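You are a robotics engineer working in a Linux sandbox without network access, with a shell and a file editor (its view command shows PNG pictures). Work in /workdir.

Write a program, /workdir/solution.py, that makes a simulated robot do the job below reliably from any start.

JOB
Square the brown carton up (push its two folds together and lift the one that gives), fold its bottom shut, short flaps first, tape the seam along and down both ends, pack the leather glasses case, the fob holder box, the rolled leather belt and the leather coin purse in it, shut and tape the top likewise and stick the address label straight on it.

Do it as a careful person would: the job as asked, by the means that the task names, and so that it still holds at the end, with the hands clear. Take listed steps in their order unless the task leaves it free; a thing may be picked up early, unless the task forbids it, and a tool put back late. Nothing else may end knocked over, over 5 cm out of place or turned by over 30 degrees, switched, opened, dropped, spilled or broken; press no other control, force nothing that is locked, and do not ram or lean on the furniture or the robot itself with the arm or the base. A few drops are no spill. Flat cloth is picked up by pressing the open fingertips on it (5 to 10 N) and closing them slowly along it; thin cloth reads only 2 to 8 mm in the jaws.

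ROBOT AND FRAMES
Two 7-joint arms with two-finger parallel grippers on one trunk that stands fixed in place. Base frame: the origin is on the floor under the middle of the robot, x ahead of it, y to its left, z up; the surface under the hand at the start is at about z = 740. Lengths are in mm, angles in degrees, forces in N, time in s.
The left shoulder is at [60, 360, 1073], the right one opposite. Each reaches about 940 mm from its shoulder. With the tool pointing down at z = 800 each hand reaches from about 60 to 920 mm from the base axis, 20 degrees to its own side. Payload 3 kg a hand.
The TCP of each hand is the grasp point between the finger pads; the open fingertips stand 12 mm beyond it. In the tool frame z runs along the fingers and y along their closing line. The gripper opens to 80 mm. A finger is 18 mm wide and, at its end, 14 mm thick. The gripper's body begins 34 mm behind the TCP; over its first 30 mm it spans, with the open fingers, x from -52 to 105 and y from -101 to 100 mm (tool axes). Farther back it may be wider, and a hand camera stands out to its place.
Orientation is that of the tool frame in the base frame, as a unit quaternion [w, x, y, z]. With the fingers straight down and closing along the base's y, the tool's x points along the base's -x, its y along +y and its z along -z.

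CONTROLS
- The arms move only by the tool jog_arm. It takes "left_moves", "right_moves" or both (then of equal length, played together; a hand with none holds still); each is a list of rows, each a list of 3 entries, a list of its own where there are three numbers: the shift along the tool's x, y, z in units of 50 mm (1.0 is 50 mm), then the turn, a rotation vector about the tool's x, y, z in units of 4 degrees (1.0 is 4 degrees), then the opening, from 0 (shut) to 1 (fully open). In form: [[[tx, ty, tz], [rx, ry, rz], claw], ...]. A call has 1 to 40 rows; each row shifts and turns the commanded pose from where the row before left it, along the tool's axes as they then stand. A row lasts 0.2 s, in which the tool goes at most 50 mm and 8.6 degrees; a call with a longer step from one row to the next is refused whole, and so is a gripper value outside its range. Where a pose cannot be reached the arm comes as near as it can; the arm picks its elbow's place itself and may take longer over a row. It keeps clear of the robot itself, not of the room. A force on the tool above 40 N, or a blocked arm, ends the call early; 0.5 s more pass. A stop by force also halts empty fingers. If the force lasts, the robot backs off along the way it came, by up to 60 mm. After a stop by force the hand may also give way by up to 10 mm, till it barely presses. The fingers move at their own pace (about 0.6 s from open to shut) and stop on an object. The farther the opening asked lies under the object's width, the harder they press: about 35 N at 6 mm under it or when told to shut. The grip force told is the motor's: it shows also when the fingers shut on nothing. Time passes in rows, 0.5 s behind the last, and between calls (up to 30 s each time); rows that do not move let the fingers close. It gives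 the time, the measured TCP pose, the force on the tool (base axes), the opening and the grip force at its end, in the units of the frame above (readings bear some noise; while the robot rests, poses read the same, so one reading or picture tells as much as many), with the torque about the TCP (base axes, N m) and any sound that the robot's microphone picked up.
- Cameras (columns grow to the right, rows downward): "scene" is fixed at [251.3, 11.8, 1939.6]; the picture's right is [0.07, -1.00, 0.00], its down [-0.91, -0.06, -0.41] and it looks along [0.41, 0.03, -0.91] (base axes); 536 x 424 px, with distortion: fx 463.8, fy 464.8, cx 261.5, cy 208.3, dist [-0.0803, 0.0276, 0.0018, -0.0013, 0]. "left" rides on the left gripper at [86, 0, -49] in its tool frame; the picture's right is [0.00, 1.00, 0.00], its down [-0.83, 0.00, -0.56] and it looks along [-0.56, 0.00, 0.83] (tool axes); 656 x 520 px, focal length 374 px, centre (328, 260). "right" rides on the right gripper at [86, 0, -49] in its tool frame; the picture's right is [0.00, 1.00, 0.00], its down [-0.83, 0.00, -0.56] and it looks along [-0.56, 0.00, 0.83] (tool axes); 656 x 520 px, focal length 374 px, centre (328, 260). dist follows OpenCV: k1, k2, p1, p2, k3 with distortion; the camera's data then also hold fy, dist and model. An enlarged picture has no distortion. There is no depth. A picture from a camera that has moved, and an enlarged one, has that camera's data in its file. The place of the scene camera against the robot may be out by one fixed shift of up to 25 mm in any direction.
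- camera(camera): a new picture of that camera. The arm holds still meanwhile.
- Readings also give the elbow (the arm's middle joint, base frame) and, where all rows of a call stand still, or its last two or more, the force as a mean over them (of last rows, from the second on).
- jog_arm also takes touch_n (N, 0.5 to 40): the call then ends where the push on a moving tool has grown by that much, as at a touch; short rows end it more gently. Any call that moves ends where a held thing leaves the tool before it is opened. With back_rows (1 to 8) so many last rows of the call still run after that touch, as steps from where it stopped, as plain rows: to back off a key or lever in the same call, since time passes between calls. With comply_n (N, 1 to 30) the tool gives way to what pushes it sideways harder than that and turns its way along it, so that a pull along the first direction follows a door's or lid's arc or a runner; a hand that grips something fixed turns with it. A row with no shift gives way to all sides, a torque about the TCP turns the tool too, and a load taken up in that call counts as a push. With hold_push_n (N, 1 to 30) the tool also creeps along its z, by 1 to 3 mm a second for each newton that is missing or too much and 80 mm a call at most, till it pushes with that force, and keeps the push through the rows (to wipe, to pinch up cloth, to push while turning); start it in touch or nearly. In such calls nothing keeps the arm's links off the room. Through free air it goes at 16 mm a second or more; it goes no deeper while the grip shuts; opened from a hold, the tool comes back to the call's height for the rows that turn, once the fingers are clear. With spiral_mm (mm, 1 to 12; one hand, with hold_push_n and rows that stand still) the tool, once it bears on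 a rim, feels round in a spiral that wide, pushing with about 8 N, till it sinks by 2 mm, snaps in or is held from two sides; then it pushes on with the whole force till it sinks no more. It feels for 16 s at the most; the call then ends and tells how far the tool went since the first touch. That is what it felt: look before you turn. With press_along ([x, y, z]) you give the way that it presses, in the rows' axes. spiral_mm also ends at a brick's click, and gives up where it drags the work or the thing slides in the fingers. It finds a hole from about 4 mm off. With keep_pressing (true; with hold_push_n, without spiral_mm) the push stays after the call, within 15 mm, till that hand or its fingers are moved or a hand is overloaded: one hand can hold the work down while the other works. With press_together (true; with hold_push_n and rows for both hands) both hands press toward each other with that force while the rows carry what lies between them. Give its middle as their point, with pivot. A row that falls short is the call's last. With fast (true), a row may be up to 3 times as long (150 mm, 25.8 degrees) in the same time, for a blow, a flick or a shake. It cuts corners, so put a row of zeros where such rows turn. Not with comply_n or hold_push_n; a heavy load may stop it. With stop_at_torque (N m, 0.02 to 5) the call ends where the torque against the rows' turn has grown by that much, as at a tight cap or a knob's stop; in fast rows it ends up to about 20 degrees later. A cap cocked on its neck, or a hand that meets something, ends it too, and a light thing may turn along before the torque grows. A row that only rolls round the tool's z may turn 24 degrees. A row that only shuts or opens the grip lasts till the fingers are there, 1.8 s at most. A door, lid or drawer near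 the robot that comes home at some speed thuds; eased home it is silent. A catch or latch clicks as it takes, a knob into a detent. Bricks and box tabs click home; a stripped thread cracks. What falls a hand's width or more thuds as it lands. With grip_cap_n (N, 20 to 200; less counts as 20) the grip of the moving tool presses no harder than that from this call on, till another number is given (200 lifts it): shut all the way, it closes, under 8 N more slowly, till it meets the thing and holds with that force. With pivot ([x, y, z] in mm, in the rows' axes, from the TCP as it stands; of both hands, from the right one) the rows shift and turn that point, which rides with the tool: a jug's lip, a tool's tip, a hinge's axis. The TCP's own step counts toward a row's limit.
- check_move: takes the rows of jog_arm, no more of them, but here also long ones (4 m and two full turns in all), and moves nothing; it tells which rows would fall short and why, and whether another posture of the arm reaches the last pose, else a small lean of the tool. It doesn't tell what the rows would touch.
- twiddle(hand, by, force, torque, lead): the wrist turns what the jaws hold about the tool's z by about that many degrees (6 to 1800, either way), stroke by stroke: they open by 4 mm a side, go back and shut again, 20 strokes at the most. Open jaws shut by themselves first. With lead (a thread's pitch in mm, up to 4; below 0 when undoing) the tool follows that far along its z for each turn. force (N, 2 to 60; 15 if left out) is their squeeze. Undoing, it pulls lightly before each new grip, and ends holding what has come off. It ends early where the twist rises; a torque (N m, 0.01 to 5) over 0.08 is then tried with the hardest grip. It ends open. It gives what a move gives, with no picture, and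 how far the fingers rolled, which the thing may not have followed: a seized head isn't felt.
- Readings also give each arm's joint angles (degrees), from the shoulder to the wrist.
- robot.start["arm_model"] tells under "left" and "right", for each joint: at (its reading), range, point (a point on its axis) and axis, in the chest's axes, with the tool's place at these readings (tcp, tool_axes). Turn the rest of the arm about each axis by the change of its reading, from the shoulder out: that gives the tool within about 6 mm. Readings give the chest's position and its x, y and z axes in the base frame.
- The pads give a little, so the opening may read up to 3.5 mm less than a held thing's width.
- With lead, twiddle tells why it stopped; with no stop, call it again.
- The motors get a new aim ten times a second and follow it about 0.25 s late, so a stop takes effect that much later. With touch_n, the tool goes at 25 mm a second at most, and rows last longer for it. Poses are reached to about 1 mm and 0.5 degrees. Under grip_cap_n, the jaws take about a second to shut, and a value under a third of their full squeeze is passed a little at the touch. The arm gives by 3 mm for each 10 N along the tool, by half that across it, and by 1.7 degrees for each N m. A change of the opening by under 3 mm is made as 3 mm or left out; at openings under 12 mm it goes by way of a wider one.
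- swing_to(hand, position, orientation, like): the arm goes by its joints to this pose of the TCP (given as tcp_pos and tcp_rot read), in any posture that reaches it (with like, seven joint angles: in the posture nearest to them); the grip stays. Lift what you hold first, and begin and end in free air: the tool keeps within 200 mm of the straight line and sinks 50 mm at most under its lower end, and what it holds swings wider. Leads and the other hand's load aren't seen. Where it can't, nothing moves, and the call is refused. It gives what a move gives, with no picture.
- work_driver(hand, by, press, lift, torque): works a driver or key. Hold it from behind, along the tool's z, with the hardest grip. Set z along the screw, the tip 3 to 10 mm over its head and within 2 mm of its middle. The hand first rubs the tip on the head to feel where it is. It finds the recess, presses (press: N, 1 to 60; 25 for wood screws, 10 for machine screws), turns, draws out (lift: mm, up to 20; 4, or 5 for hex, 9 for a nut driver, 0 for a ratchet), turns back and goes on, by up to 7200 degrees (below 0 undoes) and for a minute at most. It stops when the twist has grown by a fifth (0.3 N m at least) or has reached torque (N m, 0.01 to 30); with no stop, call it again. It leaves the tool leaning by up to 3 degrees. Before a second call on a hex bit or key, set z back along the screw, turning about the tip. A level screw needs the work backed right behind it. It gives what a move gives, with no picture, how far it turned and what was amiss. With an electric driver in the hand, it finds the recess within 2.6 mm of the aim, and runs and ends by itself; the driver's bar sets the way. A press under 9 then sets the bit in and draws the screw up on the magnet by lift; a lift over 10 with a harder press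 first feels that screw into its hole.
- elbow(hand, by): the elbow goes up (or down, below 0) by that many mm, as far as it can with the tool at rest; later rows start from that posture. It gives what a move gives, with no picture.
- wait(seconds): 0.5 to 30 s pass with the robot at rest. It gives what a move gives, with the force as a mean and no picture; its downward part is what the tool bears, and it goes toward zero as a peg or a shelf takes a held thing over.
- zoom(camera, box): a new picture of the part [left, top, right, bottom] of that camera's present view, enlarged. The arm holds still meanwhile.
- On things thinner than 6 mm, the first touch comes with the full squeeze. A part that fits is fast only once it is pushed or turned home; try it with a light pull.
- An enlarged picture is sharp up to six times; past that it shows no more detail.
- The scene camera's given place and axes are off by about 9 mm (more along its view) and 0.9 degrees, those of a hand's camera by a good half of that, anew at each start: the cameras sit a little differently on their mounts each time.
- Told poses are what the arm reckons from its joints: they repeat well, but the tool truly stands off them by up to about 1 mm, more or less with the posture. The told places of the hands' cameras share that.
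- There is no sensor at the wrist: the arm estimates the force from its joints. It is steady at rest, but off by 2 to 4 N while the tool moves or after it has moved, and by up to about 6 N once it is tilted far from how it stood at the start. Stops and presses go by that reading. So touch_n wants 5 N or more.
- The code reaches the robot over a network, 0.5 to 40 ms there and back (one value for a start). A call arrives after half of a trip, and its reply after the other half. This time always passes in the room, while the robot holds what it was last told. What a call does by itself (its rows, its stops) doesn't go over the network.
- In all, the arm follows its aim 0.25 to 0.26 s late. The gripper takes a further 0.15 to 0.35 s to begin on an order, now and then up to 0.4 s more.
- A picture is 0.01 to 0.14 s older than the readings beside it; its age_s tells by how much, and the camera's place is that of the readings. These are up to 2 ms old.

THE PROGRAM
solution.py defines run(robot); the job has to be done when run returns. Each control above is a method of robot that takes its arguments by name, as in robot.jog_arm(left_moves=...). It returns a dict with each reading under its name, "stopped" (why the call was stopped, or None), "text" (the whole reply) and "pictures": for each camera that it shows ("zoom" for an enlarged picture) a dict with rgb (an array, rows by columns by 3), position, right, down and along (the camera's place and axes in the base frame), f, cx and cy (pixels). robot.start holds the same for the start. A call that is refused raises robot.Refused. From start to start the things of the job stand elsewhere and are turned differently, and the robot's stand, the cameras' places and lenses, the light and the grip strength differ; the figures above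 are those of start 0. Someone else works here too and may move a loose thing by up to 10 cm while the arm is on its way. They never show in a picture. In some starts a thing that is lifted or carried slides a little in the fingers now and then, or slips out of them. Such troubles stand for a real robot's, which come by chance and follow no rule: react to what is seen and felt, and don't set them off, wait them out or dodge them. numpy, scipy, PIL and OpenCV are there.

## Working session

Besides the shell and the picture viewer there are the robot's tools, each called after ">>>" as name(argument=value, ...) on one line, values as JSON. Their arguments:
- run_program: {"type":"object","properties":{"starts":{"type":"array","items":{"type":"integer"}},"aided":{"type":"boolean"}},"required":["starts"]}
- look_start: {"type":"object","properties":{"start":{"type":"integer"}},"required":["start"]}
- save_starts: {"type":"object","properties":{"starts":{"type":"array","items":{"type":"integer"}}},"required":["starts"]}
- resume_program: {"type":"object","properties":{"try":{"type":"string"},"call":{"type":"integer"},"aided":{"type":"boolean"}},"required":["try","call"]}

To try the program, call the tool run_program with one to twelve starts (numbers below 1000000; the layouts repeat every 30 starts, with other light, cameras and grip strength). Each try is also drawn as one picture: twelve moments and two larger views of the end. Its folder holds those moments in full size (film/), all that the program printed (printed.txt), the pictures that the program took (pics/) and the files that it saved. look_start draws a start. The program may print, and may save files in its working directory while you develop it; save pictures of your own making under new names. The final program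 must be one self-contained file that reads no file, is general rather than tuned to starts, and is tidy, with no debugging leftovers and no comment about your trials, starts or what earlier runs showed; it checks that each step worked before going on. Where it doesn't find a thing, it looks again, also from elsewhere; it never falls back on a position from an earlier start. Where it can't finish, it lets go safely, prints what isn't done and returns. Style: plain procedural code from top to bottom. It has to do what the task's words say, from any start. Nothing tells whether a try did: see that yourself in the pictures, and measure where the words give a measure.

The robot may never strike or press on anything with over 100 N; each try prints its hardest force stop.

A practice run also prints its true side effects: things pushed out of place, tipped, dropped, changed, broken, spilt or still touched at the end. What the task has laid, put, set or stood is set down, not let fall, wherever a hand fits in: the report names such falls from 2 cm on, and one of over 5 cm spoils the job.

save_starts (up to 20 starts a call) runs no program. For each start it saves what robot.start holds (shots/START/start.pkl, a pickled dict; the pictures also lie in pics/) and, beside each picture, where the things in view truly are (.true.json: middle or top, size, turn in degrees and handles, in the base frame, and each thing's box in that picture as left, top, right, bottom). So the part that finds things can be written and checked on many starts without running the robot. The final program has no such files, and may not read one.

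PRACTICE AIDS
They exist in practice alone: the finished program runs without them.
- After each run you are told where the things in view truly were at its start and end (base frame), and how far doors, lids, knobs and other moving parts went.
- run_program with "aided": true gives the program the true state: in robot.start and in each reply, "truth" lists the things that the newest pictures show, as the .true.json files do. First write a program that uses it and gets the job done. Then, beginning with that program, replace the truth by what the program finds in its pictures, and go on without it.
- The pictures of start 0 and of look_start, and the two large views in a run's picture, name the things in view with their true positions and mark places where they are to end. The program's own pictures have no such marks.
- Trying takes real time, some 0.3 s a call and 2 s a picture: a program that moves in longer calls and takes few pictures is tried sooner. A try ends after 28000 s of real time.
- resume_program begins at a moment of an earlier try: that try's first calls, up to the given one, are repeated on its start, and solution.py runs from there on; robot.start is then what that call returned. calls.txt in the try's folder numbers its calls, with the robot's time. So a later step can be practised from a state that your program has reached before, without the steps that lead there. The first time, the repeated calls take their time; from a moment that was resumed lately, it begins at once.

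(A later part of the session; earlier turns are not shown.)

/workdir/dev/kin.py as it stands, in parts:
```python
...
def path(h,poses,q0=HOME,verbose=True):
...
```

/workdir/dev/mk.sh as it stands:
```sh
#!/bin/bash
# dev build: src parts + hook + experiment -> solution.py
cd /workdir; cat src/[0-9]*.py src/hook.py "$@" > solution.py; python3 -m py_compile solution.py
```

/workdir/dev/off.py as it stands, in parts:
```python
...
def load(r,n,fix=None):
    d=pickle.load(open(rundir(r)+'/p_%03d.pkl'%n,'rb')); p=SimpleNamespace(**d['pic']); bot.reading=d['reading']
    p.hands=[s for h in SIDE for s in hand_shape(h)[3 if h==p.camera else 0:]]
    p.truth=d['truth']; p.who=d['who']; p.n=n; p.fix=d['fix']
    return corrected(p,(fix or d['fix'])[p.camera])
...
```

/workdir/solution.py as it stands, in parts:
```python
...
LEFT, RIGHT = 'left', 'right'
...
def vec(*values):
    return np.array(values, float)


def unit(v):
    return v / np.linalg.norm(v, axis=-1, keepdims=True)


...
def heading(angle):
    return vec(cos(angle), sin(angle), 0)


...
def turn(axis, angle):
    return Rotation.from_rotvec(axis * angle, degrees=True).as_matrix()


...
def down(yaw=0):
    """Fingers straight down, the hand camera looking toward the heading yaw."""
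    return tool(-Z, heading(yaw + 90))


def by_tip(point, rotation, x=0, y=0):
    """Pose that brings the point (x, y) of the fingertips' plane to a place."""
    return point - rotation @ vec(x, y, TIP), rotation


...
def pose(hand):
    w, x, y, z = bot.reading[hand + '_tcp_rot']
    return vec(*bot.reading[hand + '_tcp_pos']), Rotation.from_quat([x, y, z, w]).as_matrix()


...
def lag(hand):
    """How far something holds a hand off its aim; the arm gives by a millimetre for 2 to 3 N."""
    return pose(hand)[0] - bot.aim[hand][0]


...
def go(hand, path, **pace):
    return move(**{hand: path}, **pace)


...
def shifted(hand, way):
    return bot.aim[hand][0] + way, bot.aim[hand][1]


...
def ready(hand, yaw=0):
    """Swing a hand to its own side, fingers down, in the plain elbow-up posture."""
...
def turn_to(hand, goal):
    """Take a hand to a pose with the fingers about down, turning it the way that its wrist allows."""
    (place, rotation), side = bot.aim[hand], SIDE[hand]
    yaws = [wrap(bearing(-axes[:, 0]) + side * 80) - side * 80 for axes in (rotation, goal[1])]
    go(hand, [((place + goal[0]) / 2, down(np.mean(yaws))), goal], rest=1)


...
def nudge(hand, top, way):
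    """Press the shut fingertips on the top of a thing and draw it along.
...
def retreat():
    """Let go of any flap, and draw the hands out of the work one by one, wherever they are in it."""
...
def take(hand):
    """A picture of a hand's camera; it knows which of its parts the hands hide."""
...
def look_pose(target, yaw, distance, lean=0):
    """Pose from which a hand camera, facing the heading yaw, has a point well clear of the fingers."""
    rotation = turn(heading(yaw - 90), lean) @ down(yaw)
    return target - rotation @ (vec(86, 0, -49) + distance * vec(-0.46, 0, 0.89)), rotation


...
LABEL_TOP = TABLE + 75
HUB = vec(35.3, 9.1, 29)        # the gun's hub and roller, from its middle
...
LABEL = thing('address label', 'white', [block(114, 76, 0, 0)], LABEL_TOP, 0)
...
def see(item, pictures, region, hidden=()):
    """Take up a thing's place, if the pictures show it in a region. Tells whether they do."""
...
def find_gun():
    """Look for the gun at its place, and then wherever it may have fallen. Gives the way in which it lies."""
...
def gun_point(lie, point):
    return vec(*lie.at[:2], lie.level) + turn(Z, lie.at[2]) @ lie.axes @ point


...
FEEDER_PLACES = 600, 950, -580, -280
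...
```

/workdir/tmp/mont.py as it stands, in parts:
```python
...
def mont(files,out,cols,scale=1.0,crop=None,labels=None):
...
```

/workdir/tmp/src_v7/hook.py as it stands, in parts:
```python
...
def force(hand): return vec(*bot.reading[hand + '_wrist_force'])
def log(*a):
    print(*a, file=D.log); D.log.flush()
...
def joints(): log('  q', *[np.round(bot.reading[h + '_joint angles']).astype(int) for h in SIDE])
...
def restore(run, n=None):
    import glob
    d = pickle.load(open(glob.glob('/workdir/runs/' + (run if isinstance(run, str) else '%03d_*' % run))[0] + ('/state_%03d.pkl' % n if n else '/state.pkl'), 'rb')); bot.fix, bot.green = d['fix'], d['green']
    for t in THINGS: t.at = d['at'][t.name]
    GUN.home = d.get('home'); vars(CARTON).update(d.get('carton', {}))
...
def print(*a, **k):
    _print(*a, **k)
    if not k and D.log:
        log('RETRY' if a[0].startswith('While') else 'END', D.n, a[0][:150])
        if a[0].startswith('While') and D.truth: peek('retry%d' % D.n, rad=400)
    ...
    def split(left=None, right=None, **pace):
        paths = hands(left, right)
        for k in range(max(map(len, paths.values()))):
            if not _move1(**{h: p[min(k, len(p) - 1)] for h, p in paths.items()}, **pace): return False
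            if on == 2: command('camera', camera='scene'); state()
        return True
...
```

View /workdir/runs/139_start73/film.png

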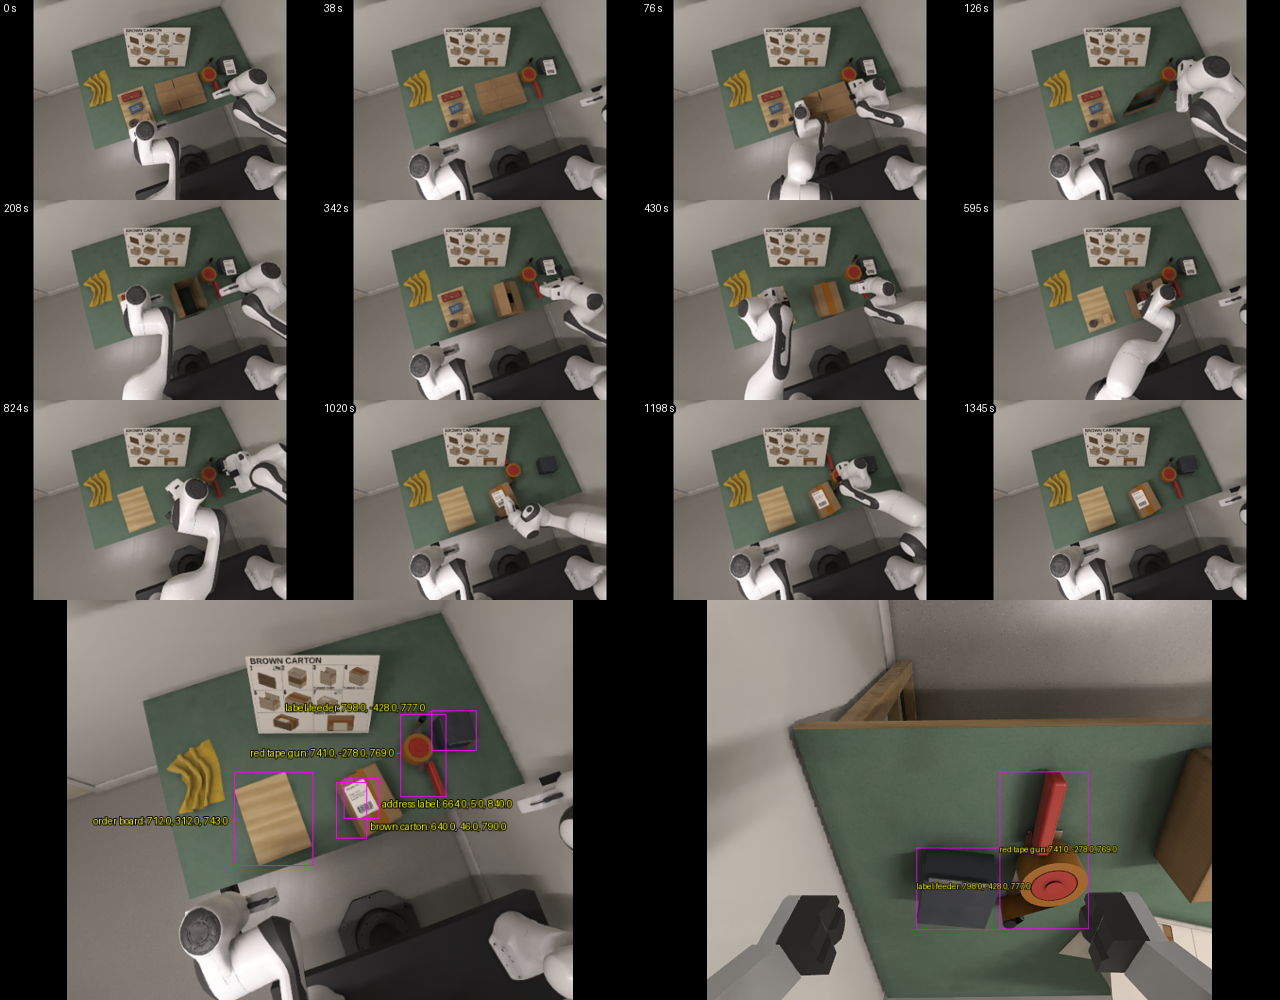

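```bash
cd /workdir && cat dev/pics.py | cut -c1-200; python3 -c "
import json; print({k:(v if not isinstance(v,list) else v[:3]) for k,v in json.load(open('runs/139_start70/pics/'+sorted(__import__('os').listdir('runs/139_start70/pics'))[-2])).items()})"
```

```text
#!/usr/bin/env python3
"""pics.py [-r run] [-c cols] [-s scale] [first [last]] : montage of the hand pictures of a run"""
import sys,glob,os,argparse,pickle
from PIL import Image
sys.path.insert(0,'/workdir/tmp'); from mont import mont
a=argparse.ArgumentParser(); a.add_argument('-r'); a.add_argument('-c',type=int,default=3); a.add_argument('-s',type=float,default=.55); a.add_argument('n',nargs='*',type=int); a=a.parse_args()
d=sorted(glob.glob('/workdir/runs/%s'%((a.r or '')+'*'*('_' not in (a.r or '')))),key=lambda p:int(os.path.basename(p).split('_')[0]))[-1]
fs=sorted(glob.glob(d+'/p_*.pkl')); num=lambda f:int(f.split('p_')[-1][:-4]); lo,hi=(a.n+[0,9999][len(a.n):])[:2]
fs=[f for f in fs if (lo<=num(f)<=hi if len(a.n)<3 else num(f) in a.n)]; P=[pickle.load(open(f,'rb')) for f in fs]
mont([Image.fromarray(p['pic']['rgb']) for p in P],'/workdir/tmp/m.png',a.c,a.s,labels=['%d %s'%(num(f),p['who']) for f,p in zip(fs,P)])
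{'position': [682.9, -260.1, 1129.3], 'right': [-0.0006, -1.0, 0.0017], 'down': [-0.9999, 0.0006, -0.0097], 'along': [0.0097, -0.0017, -0.9999], 'f': 373.6, 'cx': 328.0, 'cy': 260.0, 'age_s': 0.025}
```

```bash
cd /workdir && cat > dev/proof.py <<'E'
#!/usr/bin/env python3
"""proof.py RUN : per start, far/near tape of bottom and top, packed carton, label (from the program's own pictures)"""
import sys,glob,json,numpy as np
from PIL import Image, ImageDraw
rows=[]
for d in sorted(glob.glob('/workdir/runs/%s_*'%sys.argv[1])):
    P=sorted((int(f.split('/')[-1].split('_')[0]),f) for f in glob.glob(d+'/pics/*.json') if 'scene' not in f)
    P=[(n,f,json.load(open(f))) for n,f in P]
    far=[i for i,(n,f,j) in enumerate(P) if 'right' in f[-11:] and j['position'][0]>780 and j['along'][0]<-.4 and abs(j['position'][1]+35)<60 and i+1<len(P) and 'left' in P[i+1][1][-10:] and P[i+1][2]['position'][0]<480]
    def crop(i,c,r):
        n,f,j=P[i]; v=np.array(c)-j['position']; z=v@j['along']; u=(j['cx']+j['f']*(v@j['right'])/z,j['cy']+j['f']*(v@j['down'])/z); k=r*j['f']/z
        return Image.open(f[:-4]+'png').crop((int(u[0]-k),int(u[1]-k),int(u[0]+k),int(u[1]+k))).resize((150,150))
    hi=[i for i in far if P[i][2]['position'][2]>np.mean([P[k][2]['position'][2] for k in far])]; lo=[i for i in far if i not in hi]
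    b,t=hi[-1],lo[-1]
    lab=[i for i,(n,f,j) in enumerate(P) if 'left' in f[-10:] and i>t+1 and abs(j['position'][1]+35)<50 and j['position'][2]<1120][-1]
    mid=[i for i,(n,f,j) in enumerate(P) if b+1<i<t and 'left' in f[-10:] and abs(j['position'][1]+35)<45 and j['along'][2]<-.9]
    ims=[crop(b,(720,-35,890),105),crop(b+1,(580,-35,890),105),crop(mid[-1],(648,-35,810),125),crop(t,(720,-35,820),105),crop(t+1,(580,-35,820),105),crop(lab,(648,-30,840),125)]
    ImageDraw.Draw(ims[0]).text((3,3),d.split('start')[1],fill='yellow'); rows.append(ims)
W=Image.new('RGB',(150*12+10,150*((len(rows)+1)//2)))
for r,ims in enumerate(rows):
    for c,m in enumerate(ims): W.paste(m,(150*c+910*(r%2),150*(r//2)))
W.save('/workdir/tmp/m.png')
E
python3 dev/proof.py 139
```

```text
Traceback (most recent call last):
  File "/workdir/dev/proof.py", line 17, in <module>
    ims=[crop(b,(720,-35,890),105),crop(b+1,(580,-35,890),105),crop(mid[-1],(648,-35,810),125),crop(t,(720,-35,820),105),crop(t+1,(580,-35,820),105),crop(lab,(648,-30,840),125)]
                                                                    ~~~^^^^
IndexError: list index out of range
```

View /workdir/tmp/m.png

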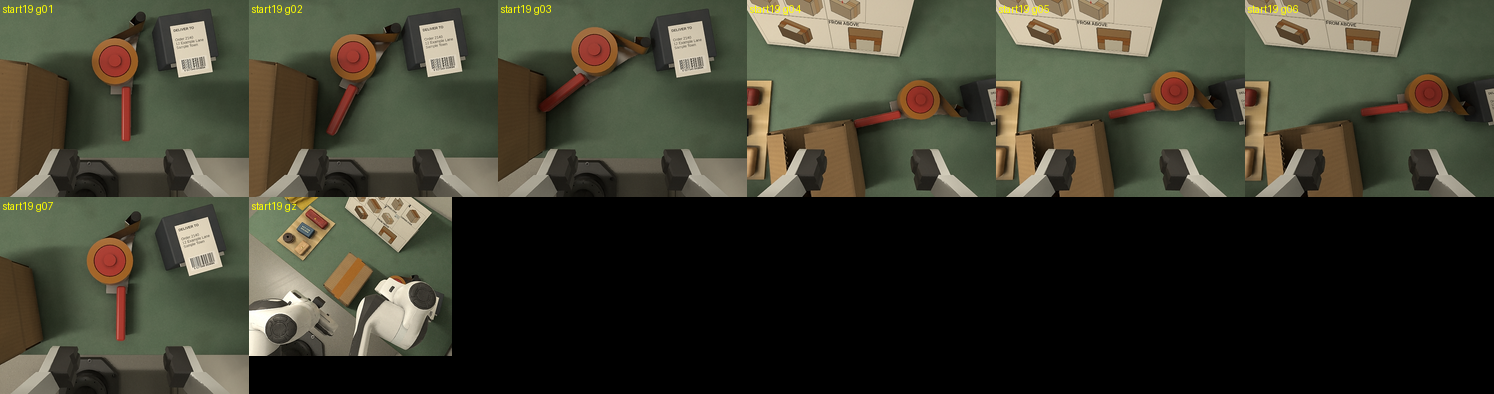

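```bash
cd /workdir && rm -f tmp/m.png; python3 - <<'E'
import glob,json
P=sorted((int(f.split('/')[-1].split('_')[0]),f) for f in glob.glob('runs/139_start70/pics/*.json') if 'scene' not in f)
print(' | '.join('%d%s %d,%d,%d'%(n,f.split('_')[-1][0],*json.load(open(f))['position']) for n,f in P if 165<n<330))
E
sed -n '/^def pack/,$p' src/7_pack.py | head -60
```

```text
168r 734,-264,849 | 175r 809,-129,987 | 201l 568,136,1233 | 202r 568,-213,1233 | 207r 859,-43,1083 | 211l 365,-31,1098 | 231l 567,139,1162 | 232r 566,-209,1164 | 241l 570,138,1163 | 242r 569,-210,1164 | 247l 576,342,1057 | 249l 831,432,925 | 251l 833,431,855 | 262l 728,-35,993 | 266l 576,342,1056 | 268l 729,427,931 | 270l 727,427,860 | 281l 692,-36,992 | 285l 576,341,1057 | 287l 640,473,925 | 289l 640,474,855 | 300l 602,-35,993 | 304l 576,341,1056 | 306l 561,287,918 | 308l 559,287,848 | 319l 606,-36,993 | 323l 569,138,1163 | 324r 569,-210,1164
def packed(item, below):
    """Look down from over the carton whether an item lies in it, on a layer so thick or on its floor."""
    (x, y), picture = CARTON.at[:2], take(LEFT)
    for layer in below, 0:
        item.level = FLOOR + layer
        if see(item, [picture], (x - 80, x + 80, y - 50, y + 50)):
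            return True
    return False


def pack(item, along, below):
    """Put an item into the carton, so far along the seam and on a layer so thick, as far down as the hand fits."""
    middle, seam, left = carton_axes()
    lowest = max(FLOOR + below + item.height - GRIP_DEPTH + TIP, 805)

    def at(height):
        """The hand's camera has room only toward the carton's middle."""
        return middle + along * seam + height * Z, down(CARTON.at[2] - 180 * (along < 0))

    ready(RIGHT)
    ready(LEFT)
    if item.home is not None:       # it has been taken before, and may have slipped out over the carton
        turn_to(LEFT, at(CARRY + 50))
        if packed(item, below):
            return
    if not any(pick_item(item) for _ in range(4)):
        raise Failed(f'the {item.name} could not be brought into reach')
    (x, y, z), rotation = bot.aim[LEFT]
    lane = vec(max(x, 745), y, z), vec(*CLEARING, max(z, 855))      # around the other items
    go(LEFT, [(place, rotation) for place in lane], step=30)
    turn_to(LEFT, (vec(*CLEARING, CARRY), at(CARRY)[1]))
    go(LEFT, [(at(CARRY)[0] + aside * left, at(CARRY)[1]) for aside in (190, 0)], rest=1)      # between the short flaps
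    go(LEFT, at(lowest), step=5, touch_n=15)
    if pose(LEFT)[0][2] > lowest + 18:
        raise Failed(f'the {item.name} met something on its way down')
    release_item(item)
    if not packed(item, below):
        raise Failed(f'the {item.name} was not seen in the carton')
```

```bash
cd /workdir && python3 - <<'E'
s=open('dev/proof.py').read()
s=s.replace("and abs(j['position'][1]+35)<45 and j['along'][2]<-.9]","and abs(j['position'][1]+35)<45 and j['position'][2]<1010]").replace("crop(mid[-1],(648,-35,810),125)","crop(mid[-1],(660,-35,790),135)")
open('dev/proof.py','w').write(s)
E
python3 dev/proof.py 139
```

```text
(no output)
```

View /workdir/tmp/m.png

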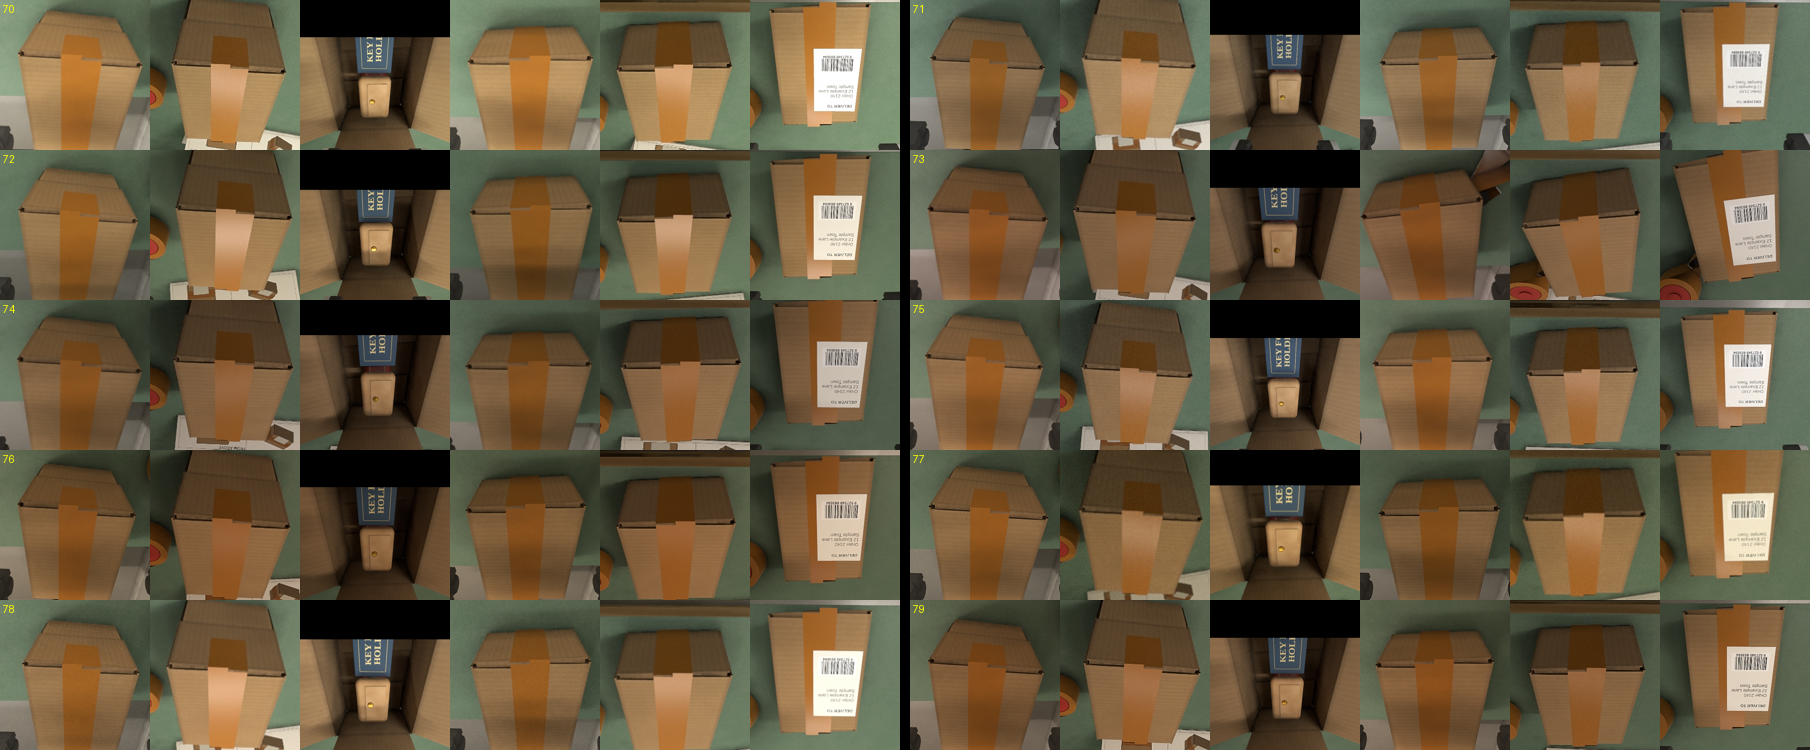

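```bash
cd /workdir && python3 - <<'E'
import glob,json,sys
from PIL import Image
sys.path.insert(0,'tmp'); from mont import mont
d='runs/139_start73'
P=sorted((int(f.split('/')[-1].split('_')[0]),f) for f in glob.glob(d+'/pics/*right.json'))
Q=[(n,f) for n,f in P if n>370 and json.load(open(f))['position'][0]>790 and json.load(open(f))['position'][1]>-90 and json.load(open(f))['position'][2]>1150]
print([n for n,f in Q])
mont([Image.open(f[:-4]+'png') for n,f in Q],'tmp/m.png',4,.55,labels=[str(n) for n,f in Q])
E
sed -n '345,587p' runs/139_start73/calls.txt | awk '{printf "%s%s ", ($1%10==0?"|"$1" ":""), ($4=="jog_arm"?sprintf("%.1f",$2-t):toupper(substr($4,1,1))); t=$2}'
```

```text
[]
887.7 2.2 7.5 1.9 6.1 |350 2.5 S 1.4 1.1 0.7 1.3 1.1 1.3 1.3 S |360 S 1.3 C 1.5 C 1.7 C 4.2 1.5 3.1 |370 1.5 1.4 0.8 1.3 3.3 S S 0.9 S S |380 C C 2.9 S 2.1 C 2.8 S 3.6 C |390 S S 2.1 C S 1.5 C 1.4 C 2.6 |400 3.8 1.1 3.5 2.3 C S S S S 1.9 |410 6.1 S 2.9 1.7 1.1 0.7 1.7 1.7 2.1 4.1 |420 2.9 2.9 2.9 2.9 1.3 2.5 S S C C |430 S S 2.9 C S S 1.3 C 1.3 C |440 1.7 C 4.2 1.5 3.3 1.3 0.9 1.3 3.8 S |450 S 1.6 S S C C S S 1.3 C |460 1.4 C 1.7 C 4.2 1.5 2.9 2.1 1.3 0.9 |470 1.3 3.2 S S 0.9 S S C C S |480 S 1.4 C 1.3 C 1.5 C 4.3 1.5 3.3 |490 2.0 0.9 1.3 3.4 S S 0.9 S S C |500 C S S 1.3 C 1.4 C 1.7 C 4.1 |510 1.7 2.9 0.7 1.3 0.9 1.3 2.9 S S 0.9 |520 S S C C S S 1.3 C 1.6 C |530 1.6 C 4.3 1.5 2.9 6.1 1.5 S S C |540 C S S 1.3 C 2.6 9.4 2.2 2.7 5.5 |550 5.1 3.0 8.0 1.7 1.7 1.6 1.2 2.3 S S |560 C C S S 1.3 C 2.6 C 2.4 C |570 1.0 2.2 1.5 C 2.1 2.3 1.5 2.9 1.5 2.1 |580 2.0 1.0 1.2 2.0 S S Traceback (most recent call last):
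  File "<stdin>", line 8, in <module>
  File "/workdir/tmp/mont.py", line 7, in mont
    w=max(i.width for i in ims);h=max(i.height for i in ims)
ValueError: max() iterable argument is empty
```

View /workdir/tmp/m.png

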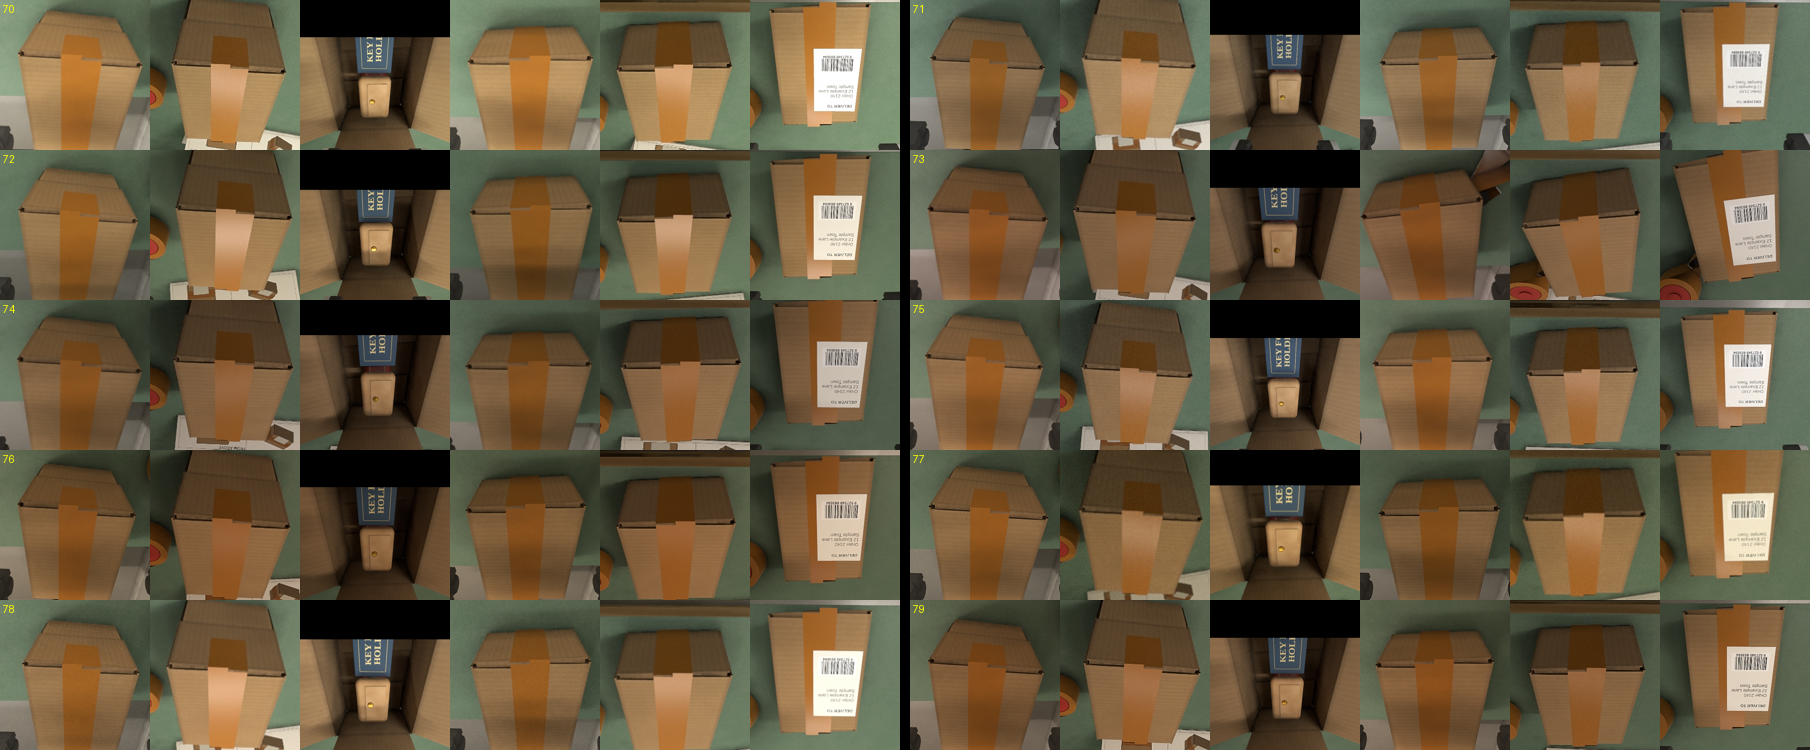

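```bash
cd /workdir && rm -f tmp/m.png; python3 - <<'E'
import glob,json,sys
from PIL import Image
sys.path.insert(0,'tmp'); from mont import mont
d='runs/139_start73'
P=sorted((int(f.split('/')[-1].split('_')[0]),f) for f in glob.glob(d+'/pics/*right.json'))
Q=[(n,f) for n,f in P if n>360 and abs(json.load(open(f))['position'][1]+60)<8 and json.load(open(f))['position'][2]>1100]
print([n for n,f in Q])
mont([Image.open(f[:-4]+'png') for n,f in Q],'tmp/m.png',3,.7,labels=[str(n) for n,f in Q])
E
```

```text
[414, 494, 516, 540, 562, 586]
```

View /workdir/tmp/m.png

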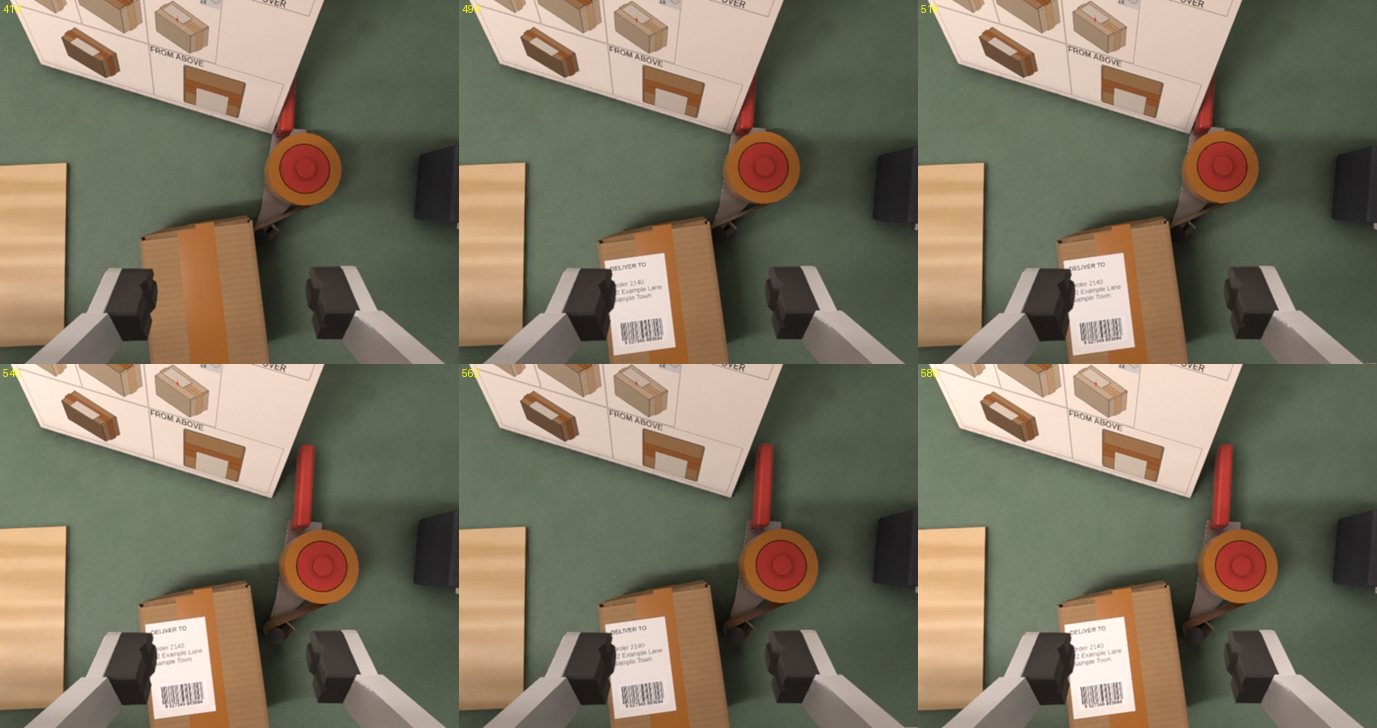

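```bash
cd /workdir && sed -n '/^def take/,/^def /p' src/2_cameras.py | head -24; sed -n '/^def on_plane/,/^def /p;/^def to_plane/,/^def /p' src/*.py | head; grep -n '^def ' src/2_cameras.py src/4_vision.py | cut -d: -f3; python3 - <<'E'
import json,numpy as np
for n,pts in ((414,dict(hub=((307,168),798),card=((272,132),740),corner=((249,217),840),corner2=((142,238),840),roller=((270,230),795))),(540,dict(hub=((323,566-364),798),corner=((247,582-364),840),tail=((305,447-364),783)))):
    j=json.load(open(f'runs/139_start73/pics/{n}_right.json'))
    for k,((u,v),z) in pts.items():
        d=np.array(j['along'])+np.array(j['right'])*(u/.7-j['cx'])/j['f']+np.array(j['down'])*(v/.7-j['cy'])/j['f']; p=np.array(j['position']); print(n,k,(p+d*(z-p[2])/d[2]).round())
E
```

```text
def take(hand):
    """A picture of a hand's camera; it knows which of its parts the hands hide."""
    data = command('camera', camera=hand)['pictures'][hand]
    picture = SimpleNamespace(
        camera=hand, rgb=np.asarray(data['rgb'], np.uint8), f=data['f'], centre=vec(data['cx'], data['cy']),
        told_place=vec(*data['position']), mount=pose(hand)[1],
        told_axes=np.column_stack([unit(vec(*data[axis])) for axis in ('right', 'down', 'along')]),
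        hands=[solid for other in SIDE for solid in hand_shape(other)[3 if other == hand else 0:]])
    return corrected(picture, bot.fix[hand])


def look_pose(target, yaw, distance, lean=0):
def corrected(picture, fix)
def take(hand)
def look_pose(target, yaw, distance, lean=0)
def project(picture, points)
def rays(picture, pixels)
def features(picture)
def ray_gaps(a, b, pixels_a, pixels_b)
def fit_cameras(pictures)
def calibrate_cameras()
def cover(picture, shape)
def tints(picture)
def evidence(picture, colour, hidden=())
def agreement(views, shape)
def mismatch(views, shape)
def refine(views, model, values, steps)
def search(views, model, level, yaws, region)
def locate(item, pictures, region, hidden=())
def see(item, pictures, region, hidden=())
def around(point, reach)
def survey()
414 hub [ 844. -175.  798.]
414 card [ 916. -134.  740.]
414 corner [773. -85. 840.]
414 corner2 [747.  53. 840.]
414 roller [ 753. -119.  795.]
540 hub [ 794. -197.  798.]
540 corner [772. -82. 840.]
540 tail [ 984. -180.  783.]
```

```bash
cd /workdir && cp solution.py tmp/solution_v7.py && cat > dev/x13.py <<'E'
def main():
    restore('115_start19', 126)
    go(RIGHT, shifted(RIGHT, 20 * Z)); ready(RIGHT); go(RIGHT, look_pose(vec(770, -420, LABEL_TOP), 0, 300), rest=1); see(LABEL, [take(RIGHT)], FEEDER_PLACES)
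    lie = find_gun(); hub = gun_point(lie, vec(*HUB[:2], 0)); way = 1.1 * (vec(844, -175, hub[2]) - hub)
    with suppress(Failed): nudge(RIGHT, hub + 29 * Z + 42 * unit(way), way)
    retreat(); lie = find_gun(); hub = gun_point(lie, vec(*HUB[:2], 0)); log('G hub', hub)
    def tip(place, height, lean, yaw=90): return (*by_tip(place + height * Z, turn(X, lean) @ down(yaw), x=9), 0)
    turn_to(RIGHT, tip(hub + 29 * Z - 80 * X, 110, 5))
    for lean in 5, 14:
        for angle in 210, 180, 150:
            top = hub + 29 * Z + 42 * heading(angle); out = []
            for step, opt in (3, dict(touch_n=15)), (3, dict(touch_n=15)), (3, {}), (1, dict(touch_n=15)), (1, {}):
                go(RIGHT, tip(top, 8, lean), step=25)
                try: r = go(RIGHT, tip(top, -4, lean), step=step, **opt); out.append('%s F%.0f e%.1f' % (r, force(RIGHT)[2], lag(RIGHT)[2]))
                except Failed: out.append('STOP z%.0f' % (pose(RIGHT)[0][2] - tip(top, 0, lean)[0][2]))
            log('G', lean, angle, ' | '.join(out))
    go(RIGHT, tip(top, 100, 5)); joints()
E
dev/mk.sh dev/x13.py
```

```text
(no output)
```

>>> resume_program(try="115_start19", call=126, aided=true)

```text
start 19: the program ran to its end; ended at 420 s after 56 calls; force stops 1, the hardest at 40 N; side effects: tape gun was pushed out of place; picture: runs/140_start19/film.png
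truly, at the start (base frame, mm): brown carton middle [728.0, 50.0, 742.0], turned -124.0 degrees; leather glasses case middle [834.0, 346.0, 761.0], turned -93.0 degrees; brown carton inside top [693.0, 73.0, 813.0], turned -124.0 degrees; fob holder box middle [739.0, 346.0, 763.0], turned -86.0 degrees; rolled leather belt middle [644.0, 395.0, 760.0], turned 120.0 degrees; leather coin purse middle [647.0, 295.0, 757.0], turned -2.0 degrees; address label middle [797.0, -409.0, 815.0], turned -80.0 degrees; brown carton right bottom flap middle [567.0, -47.0, 744.0], turned to -0.0 degrees (shut 90.0, open 0.0); brown carton back bottom flap middle [580.0, -20.0, 751.0], turned to 0.0 degrees (shut 90.0, open 0.0); brown carton right wall middle [633.0, -92.0, 744.0], turned to 2.0 degrees (shut 90.0, open 0.0); order board middle [739.0, 346.0, 743.0], turned -90.0 degrees; brown carton back wall middle [650.0, -67.0, 751.0], turned to 178.0 degrees (shut 90.0, open 0.0)
truly, at the end (base frame, mm): brown carton middle [655.0, 38.0, 859.0], turned 177.0 degrees; leather glasses case middle [834.0, 346.0, 761.0], turned -93.0 degrees; brown carton inside top [652.0, -34.0, 901.0], turned 177.0 degrees; fob holder box middle [739.0, 346.0, 763.0], turned -86.0 degrees; rolled leather belt middle [644.0, 395.0, 760.0], turned 120.0 degrees; leather coin purse middle [647.0, 295.0, 757.0], turned -2.0 degrees; address label middle [797.0, -409.0, 815.0], turned -80.0 degrees; red tape gun middle [802.0, -197.0, 769.0], turned 0.0 degrees; brown carton left top flap middle [750.0, -39.0, 779.0], turned to 0.0 degrees (shut 90.0, open 0.0); brown carton back top flap middle [642.0, -105.0, 775.0], turned to 1.0 degrees (shut 90.0, open 0.0); brown carton back wall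 middle [642.0, -106.0, 859.0], turned to 92.6 degrees (shut 90.0, open 0.0); brown carton left bottom flap middle [715.0, -36.0, 904.0], turned to 88.6 degrees (shut 90.0, open 0.0); brown carton back bottom flap middle [644.0, -77.0, 929.0], turned to 52.9 degrees (shut 90.0, open 0.0); label feeder middle [823.0, -405.0, 777.0], turned -80.0 degrees; brown carton front top flap middle [655.0, 37.0, 775.0], turned to 0.7 degrees (shut 90.0, open 0.0); brown carton front bottom flap middle [654.0, 9.0, 929.0], turned to 52.8 degrees (shut 90.0, open 0.0)
truly, parts that move: brown carton right bottom flap turns from 90 (shut) to 0 (open) degrees: -0 at the start, -0 to 88.6 on the way, 88.6 at the end; brown carton back bottom flap turns from 90 (shut) to 0 (open) degrees: 0 at the start, 0 to 54.7 on the way, 52.9 at the end; brown carton right wall turns from 90 (shut) to 0 (open) degrees: 2 at the start, 2 to 87.4 on the way, 87.4 at the end; brown carton back wall turns from 90 (shut) to 0 (open) degrees: 178 at the start, 92.6 to 178 on the way, 92.6 at the end; brown carton front bottom flap turns from 90 (shut) to 0 (open) degrees: 52.8 at the start, 52.8 to 52.8 on the way, 52.8 at the end; brown carton left bottom flap turns from 90 (shut) to 0 (open) degrees: 88.6 at the start, 88.6 to 88.6 on the way, 88.6 at the end; brown carton back top flap turns from 90 (shut) to 0 (open) degrees: 1.1 at the start, 1 to 1.1 on the way, 1 at the end; brown carton front top flap turns from 90 (shut) to 0 (open) degrees: 0.7 at the start, 0.7 to 0.7 on the way, 0.7 at the end
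```

```bash
cd /workdir && cp tmp/solution_v7.py solution.py; grep -E '^G|  q |real|FAILED' runs/140_start19/log.txt | cut -c1-170
```

```text
G hub [ 836.8 -188.4  767. ]
G 5 210 True F4 e2.1 | True F4 e2.0 | True F4 e2.0 | True F5 e2.0 | True F5 e2.2
G 5 180 True F5 e2.2 | True F4 e2.0 | True F5 e2.1 | True F4 e2.1 | True F4 e2.1
FAILED stopped in row 1 (right hand): the force on the tool passed its limit at 40 N (the readings are from after the stop); the commanded pose is now the measured one
real s 58 robot s 420 calls 56
```

```bash
cd /workdir && tail -12 runs/140_start19/log.txt | cut -c1-200; tail -8 runs/140_start19/calls.txt; grep -n -A14 '^def hand_shape' src/3_shapes.py
```

```text
46 main:1942 r (799 -162 816) e(-1 -2 -0) F(0 0 -1) o0 
47 main:1943 r (800 -161 807) e(-0 -2 2) F(-2 -1 5) o0 
49 main:1943 r (800 -162 807) e(-0 -2 2) F(-0 -0 6) o0 
50 main:1942 r (799 -162 816) e(-1 -3 -1) F(1 1 1) o0 
51 main:1943 r (800 -162 807) e(-0 -3 2) F(-3 -1 6) o0 
52 main:1942 r (800 -162 816) e(-1 -3 -0) F(-1 -0 1) o0 
53 main:1943 r (800 -162 807) e(-0 -2 2) F(0 -1 5) o0 
  ! 54 ['stopped in row 1 (right hand): the force on the tool passed its limit at 40 N (the readings are from after the stop); the commanded pose is now the measured one']
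  FAIL main:1942 [ 12  59   3  67   3  54 -78] [ 799.8 -162.2  806.9] F [-0.4 -0.2  1.1]
FAILED stopped in row 1 (right hand): the force on the tool passed its limit at 40 N (the readings are from after the stop); the commanded pose is now the measured one
  ## 56 fail @655,38,859 y177.0 t90 bbf=52 bw=92 lbf=88
real s 58 robot s 420 calls 56
175 413.3 s jog_arm
176 414.1 s jog_arm
177 415.4 s jog_arm
178 416.2 s jog_arm
179 419.2 s jog_arm
180 419.9 s jog_arm
181 420.0 s camera
182 420.0 s zoom
105:def hand_shape(hand):
106-    """A hand with its fingers and wrist, a little oversize, where it is now."""
107-    place, rotation = pose(hand)
108-    half = opening(hand) / 2
109-    parts = [block(70, 215, -110, -30), block(50, 40, -90, -40, 88), drum(55, -260, -100)]
110-    for side in 1, -1:
111-        parts += [np.vstack([block(24, 20, 0, 15, 0, side * (half + 7)),
112-                             block(28, 32, -34, -15, 0, side * (half + 15))])]
113-    return [solid @ rotation.T + place for solid in parts]
114-
115-
116-def meets(goal, at, length, width, top):
117-    """Whether a hand's body at a pose would be within a block that stands at a place and yaw."""
118-    body = [(x, y, z) for x in (-21, 21) for y in range(-100, 101, 20) for z in (-34, -50, -100)]
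119-    body += [(x, 0, z) for x in (-52, 105) for z in (-46, -100)] + [(-50, 0, -180)]
```

```bash
cd /workdir && python3 - <<'E'
s=open('dev/x13.py').read()
a=s.index("    for lean in 5, 14:")
s=s[:a]+'''    def tried(*a, **k):
        try: go(*a, **k); return '.'
        except Failed: return 'X'
    for lean in 3, 8, 14:
        for radius in 24, 42, 49:
            out = []
            for angle in 150, 170, 190, 210, 230, 250:
                top = hub + 29 * Z + radius * heading(angle); tried(RIGHT, tip(top, 12, lean), step=25)
                out.append(tried(RIGHT, tip(top, -4, lean), step=3, touch_n=15) + '%d' % force(RIGHT)[2] + tried(RIGHT, tip(top - 6 * Y, -4, lean), step=10) + tried(RIGHT, tip(top, -4, lean), step=10) + tried(RIGHT, tip(top, 12, lean), step=10))
            log('G', lean, radius, ' '.join(out))
    go(RIGHT, tip(top, 100, 5)); retreat(); lie = find_gun(); log('G hub', gun_point(lie, vec(*HUB[:2], 0)))
'''
open('dev/x13.py','w').write(s)
E
dev/mk.sh dev/x13.py
```

```text
(no output)
```

>>> resume_program(try="115_start19", call=126, aided=true)

```text
start 19: the program ran to its end; ended at 664 s after 308 calls; force stops 1, the hardest at 40 N; side effects: tape gun was pushed out of place; picture: runs/141_start19/film.png
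truly, at the start (base frame, mm): brown carton middle [728.0, 50.0, 742.0], turned -124.0 degrees; leather glasses case middle [834.0, 346.0, 761.0], turned -93.0 degrees; brown carton inside top [693.0, 73.0, 813.0], turned -124.0 degrees; fob holder box middle [739.0, 346.0, 763.0], turned -86.0 degrees; rolled leather belt middle [644.0, 395.0, 760.0], turned 120.0 degrees; leather coin purse middle [647.0, 295.0, 757.0], turned -2.0 degrees; address label middle [797.0, -409.0, 815.0], turned -80.0 degrees; brown carton right bottom flap middle [567.0, -47.0, 744.0], turned to -0.0 degrees (shut 90.0, open 0.0); brown carton back bottom flap middle [580.0, -20.0, 751.0], turned to 0.0 degrees (shut 90.0, open 0.0); brown carton right wall middle [633.0, -92.0, 744.0], turned to 2.0 degrees (shut 90.0, open 0.0); order board middle [739.0, 346.0, 743.0], turned -90.0 degrees; brown carton back wall middle [650.0, -67.0, 751.0], turned to 178.0 degrees (shut 90.0, open 0.0)
truly, at the end (base frame, mm): brown carton middle [654.0, 38.0, 859.0], turned 177.0 degrees; leather glasses case middle [834.0, 346.0, 761.0], turned -93.0 degrees; brown carton inside top [650.0, -34.0, 901.0], turned 177.0 degrees; fob holder box middle [739.0, 346.0, 763.0], turned -86.0 degrees; rolled leather belt middle [644.0, 395.0, 760.0], turned 120.0 degrees; leather coin purse middle [647.0, 295.0, 757.0], turned -2.0 degrees; address label middle [797.0, -409.0, 815.0], turned -80.0 degrees; brown carton left bottom flap middle [713.0, -36.0, 904.0], turned to 88.6 degrees (shut 90.0, open 0.0); brown carton back bottom flap middle [641.0, -77.0, 929.0], turned to 52.9 degrees (shut 90.0, open 0.0); brown carton front bottom flap middle [652.0, 9.0, 929.0], turned to 52.8 degrees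 (shut 90.0, open 0.0); brown carton left wall middle [748.0, -40.0, 859.0], turned to 87.4 degrees (shut 90.0, open 0.0); brown carton right bottom flap middle [580.0, -31.0, 904.0], turned to 88.6 degrees (shut 90.0, open 0.0); brown carton back wall middle [639.0, -105.0, 859.0], turned to 92.6 degrees (shut 90.0, open 0.0); brown carton right wall middle [545.0, -28.0, 859.0], turned to 87.4 degrees (shut 90.0, open 0.0); brown carton left top flap middle [748.0, -40.0, 779.0], turned to 0.0 degrees (shut 90.0, open 0.0); brown carton back top flap middle [639.0, -105.0, 775.0], turned to 1.0 degrees (shut 90.0, open 0.0)
truly, parts that move: brown carton right bottom flap turns from 90 (shut) to 0 (open) degrees: -0 at the start, -0 to 88.6 on the way, 88.6 at the end; brown carton back bottom flap turns from 90 (shut) to 0 (open) degrees: 0 at the start, 0 to 53.5 on the way, 52.9 at the end; brown carton right wall turns from 90 (shut) to 0 (open) degrees: 2 at the start, 2 to 87.4 on the way, 87.4 at the end; brown carton back wall turns from 90 (shut) to 0 (open) degrees: 178 at the start, 92.6 to 178 on the way, 92.6 at the end; brown carton front bottom flap turns from 90 (shut) to 0 (open) degrees: 52.8 at the start, 52.8 to 52.8 on the way, 52.8 at the end; brown carton left bottom flap turns from 90 (shut) to 0 (open) degrees: 88.6 at the start, 88.6 to 88.6 on the way, 88.6 at the end; brown carton back top flap turns from 90 (shut) to 0 (open) degrees: 1.1 at the start, 1 to 1.1 on the way, 1 at the end; brown carton front top flap turns from 90 (shut) to 0 (open) degrees: 0.7 at the start, 0.7 to 0.7 on the way, 0.7 at the end
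```

```bash
cd /workdir && cp tmp/solution_v7.py solution.py; grep -E '^G|  q |real|FAIL' runs/141_start19/log.txt | cut -c1-170
```

```text
  FAIL nudge:282 [  13   81    8   29  -10   55 -174] [ 883.4 -141.2  807.9] F [-1.9 -2.5  5.4]
G hub [ 847.6 -173.6  767. ]
G 3 24 .9... .11... .5... .11... .10... .11...
  FAIL tried:1939 [ 12  60   1  63   2  56 -79] [ 810.9 -183.6  806.8] F [ 0.8 -0.1  0.9]
G 3 42 .6... .7... .7... X0... .3... .9...
G 3 49 .1... .5... .6... .3... .5... .5...
G 8 24 .5... .5... .5... .5... .5... .5...
G 8 42 .1... .1... .1... .4... .3... .13...
G 8 49 .0... .2... .1... .1... .2... .1...
G 14 24 .1... .1... .3... .2... .4... .1...
G 14 42 .2... .1... .1... .4... .1... .1...
G 14 49 .1... .1... .1... .1... .0... .0...
G hub [ 871.9 -219.1  767. ]
real s 224 robot s 664 calls 308
```

```bash
cd /workdir && python3 - <<'E'
s=open('dev/x13.py').read()
a=s.index("    for lean in 3, 8, 14:")
s=s[:a]+'''    rng = np.random.default_rng(1); out = {3: [], 8: [], 14: []}
    for k in range(30):
        top = hub + 29 * Z + rng.uniform(40, 44) * heading(rng.uniform(185, 235))
        for lean in out:
            tried(RIGHT, tip(top, 9, lean), step=25)
            out[lean].append(tried(RIGHT, tip(top, -4, lean), step=3, touch_n=15) + '%d' % force(RIGHT)[2] + tried(RIGHT, tip(top, 9, lean), step=10))
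    for lean in out: log('G', lean, ' '.join(out[lean]))
    go(RIGHT, tip(top, 100, 5)); retreat(); lie = find_gun(); log('G hub', gun_point(lie, vec(*HUB[:2], 0)))
'''
open('dev/x13.py','w').write(s)
E
dev/mk.sh dev/x13.py
```

```text
(no output)
```

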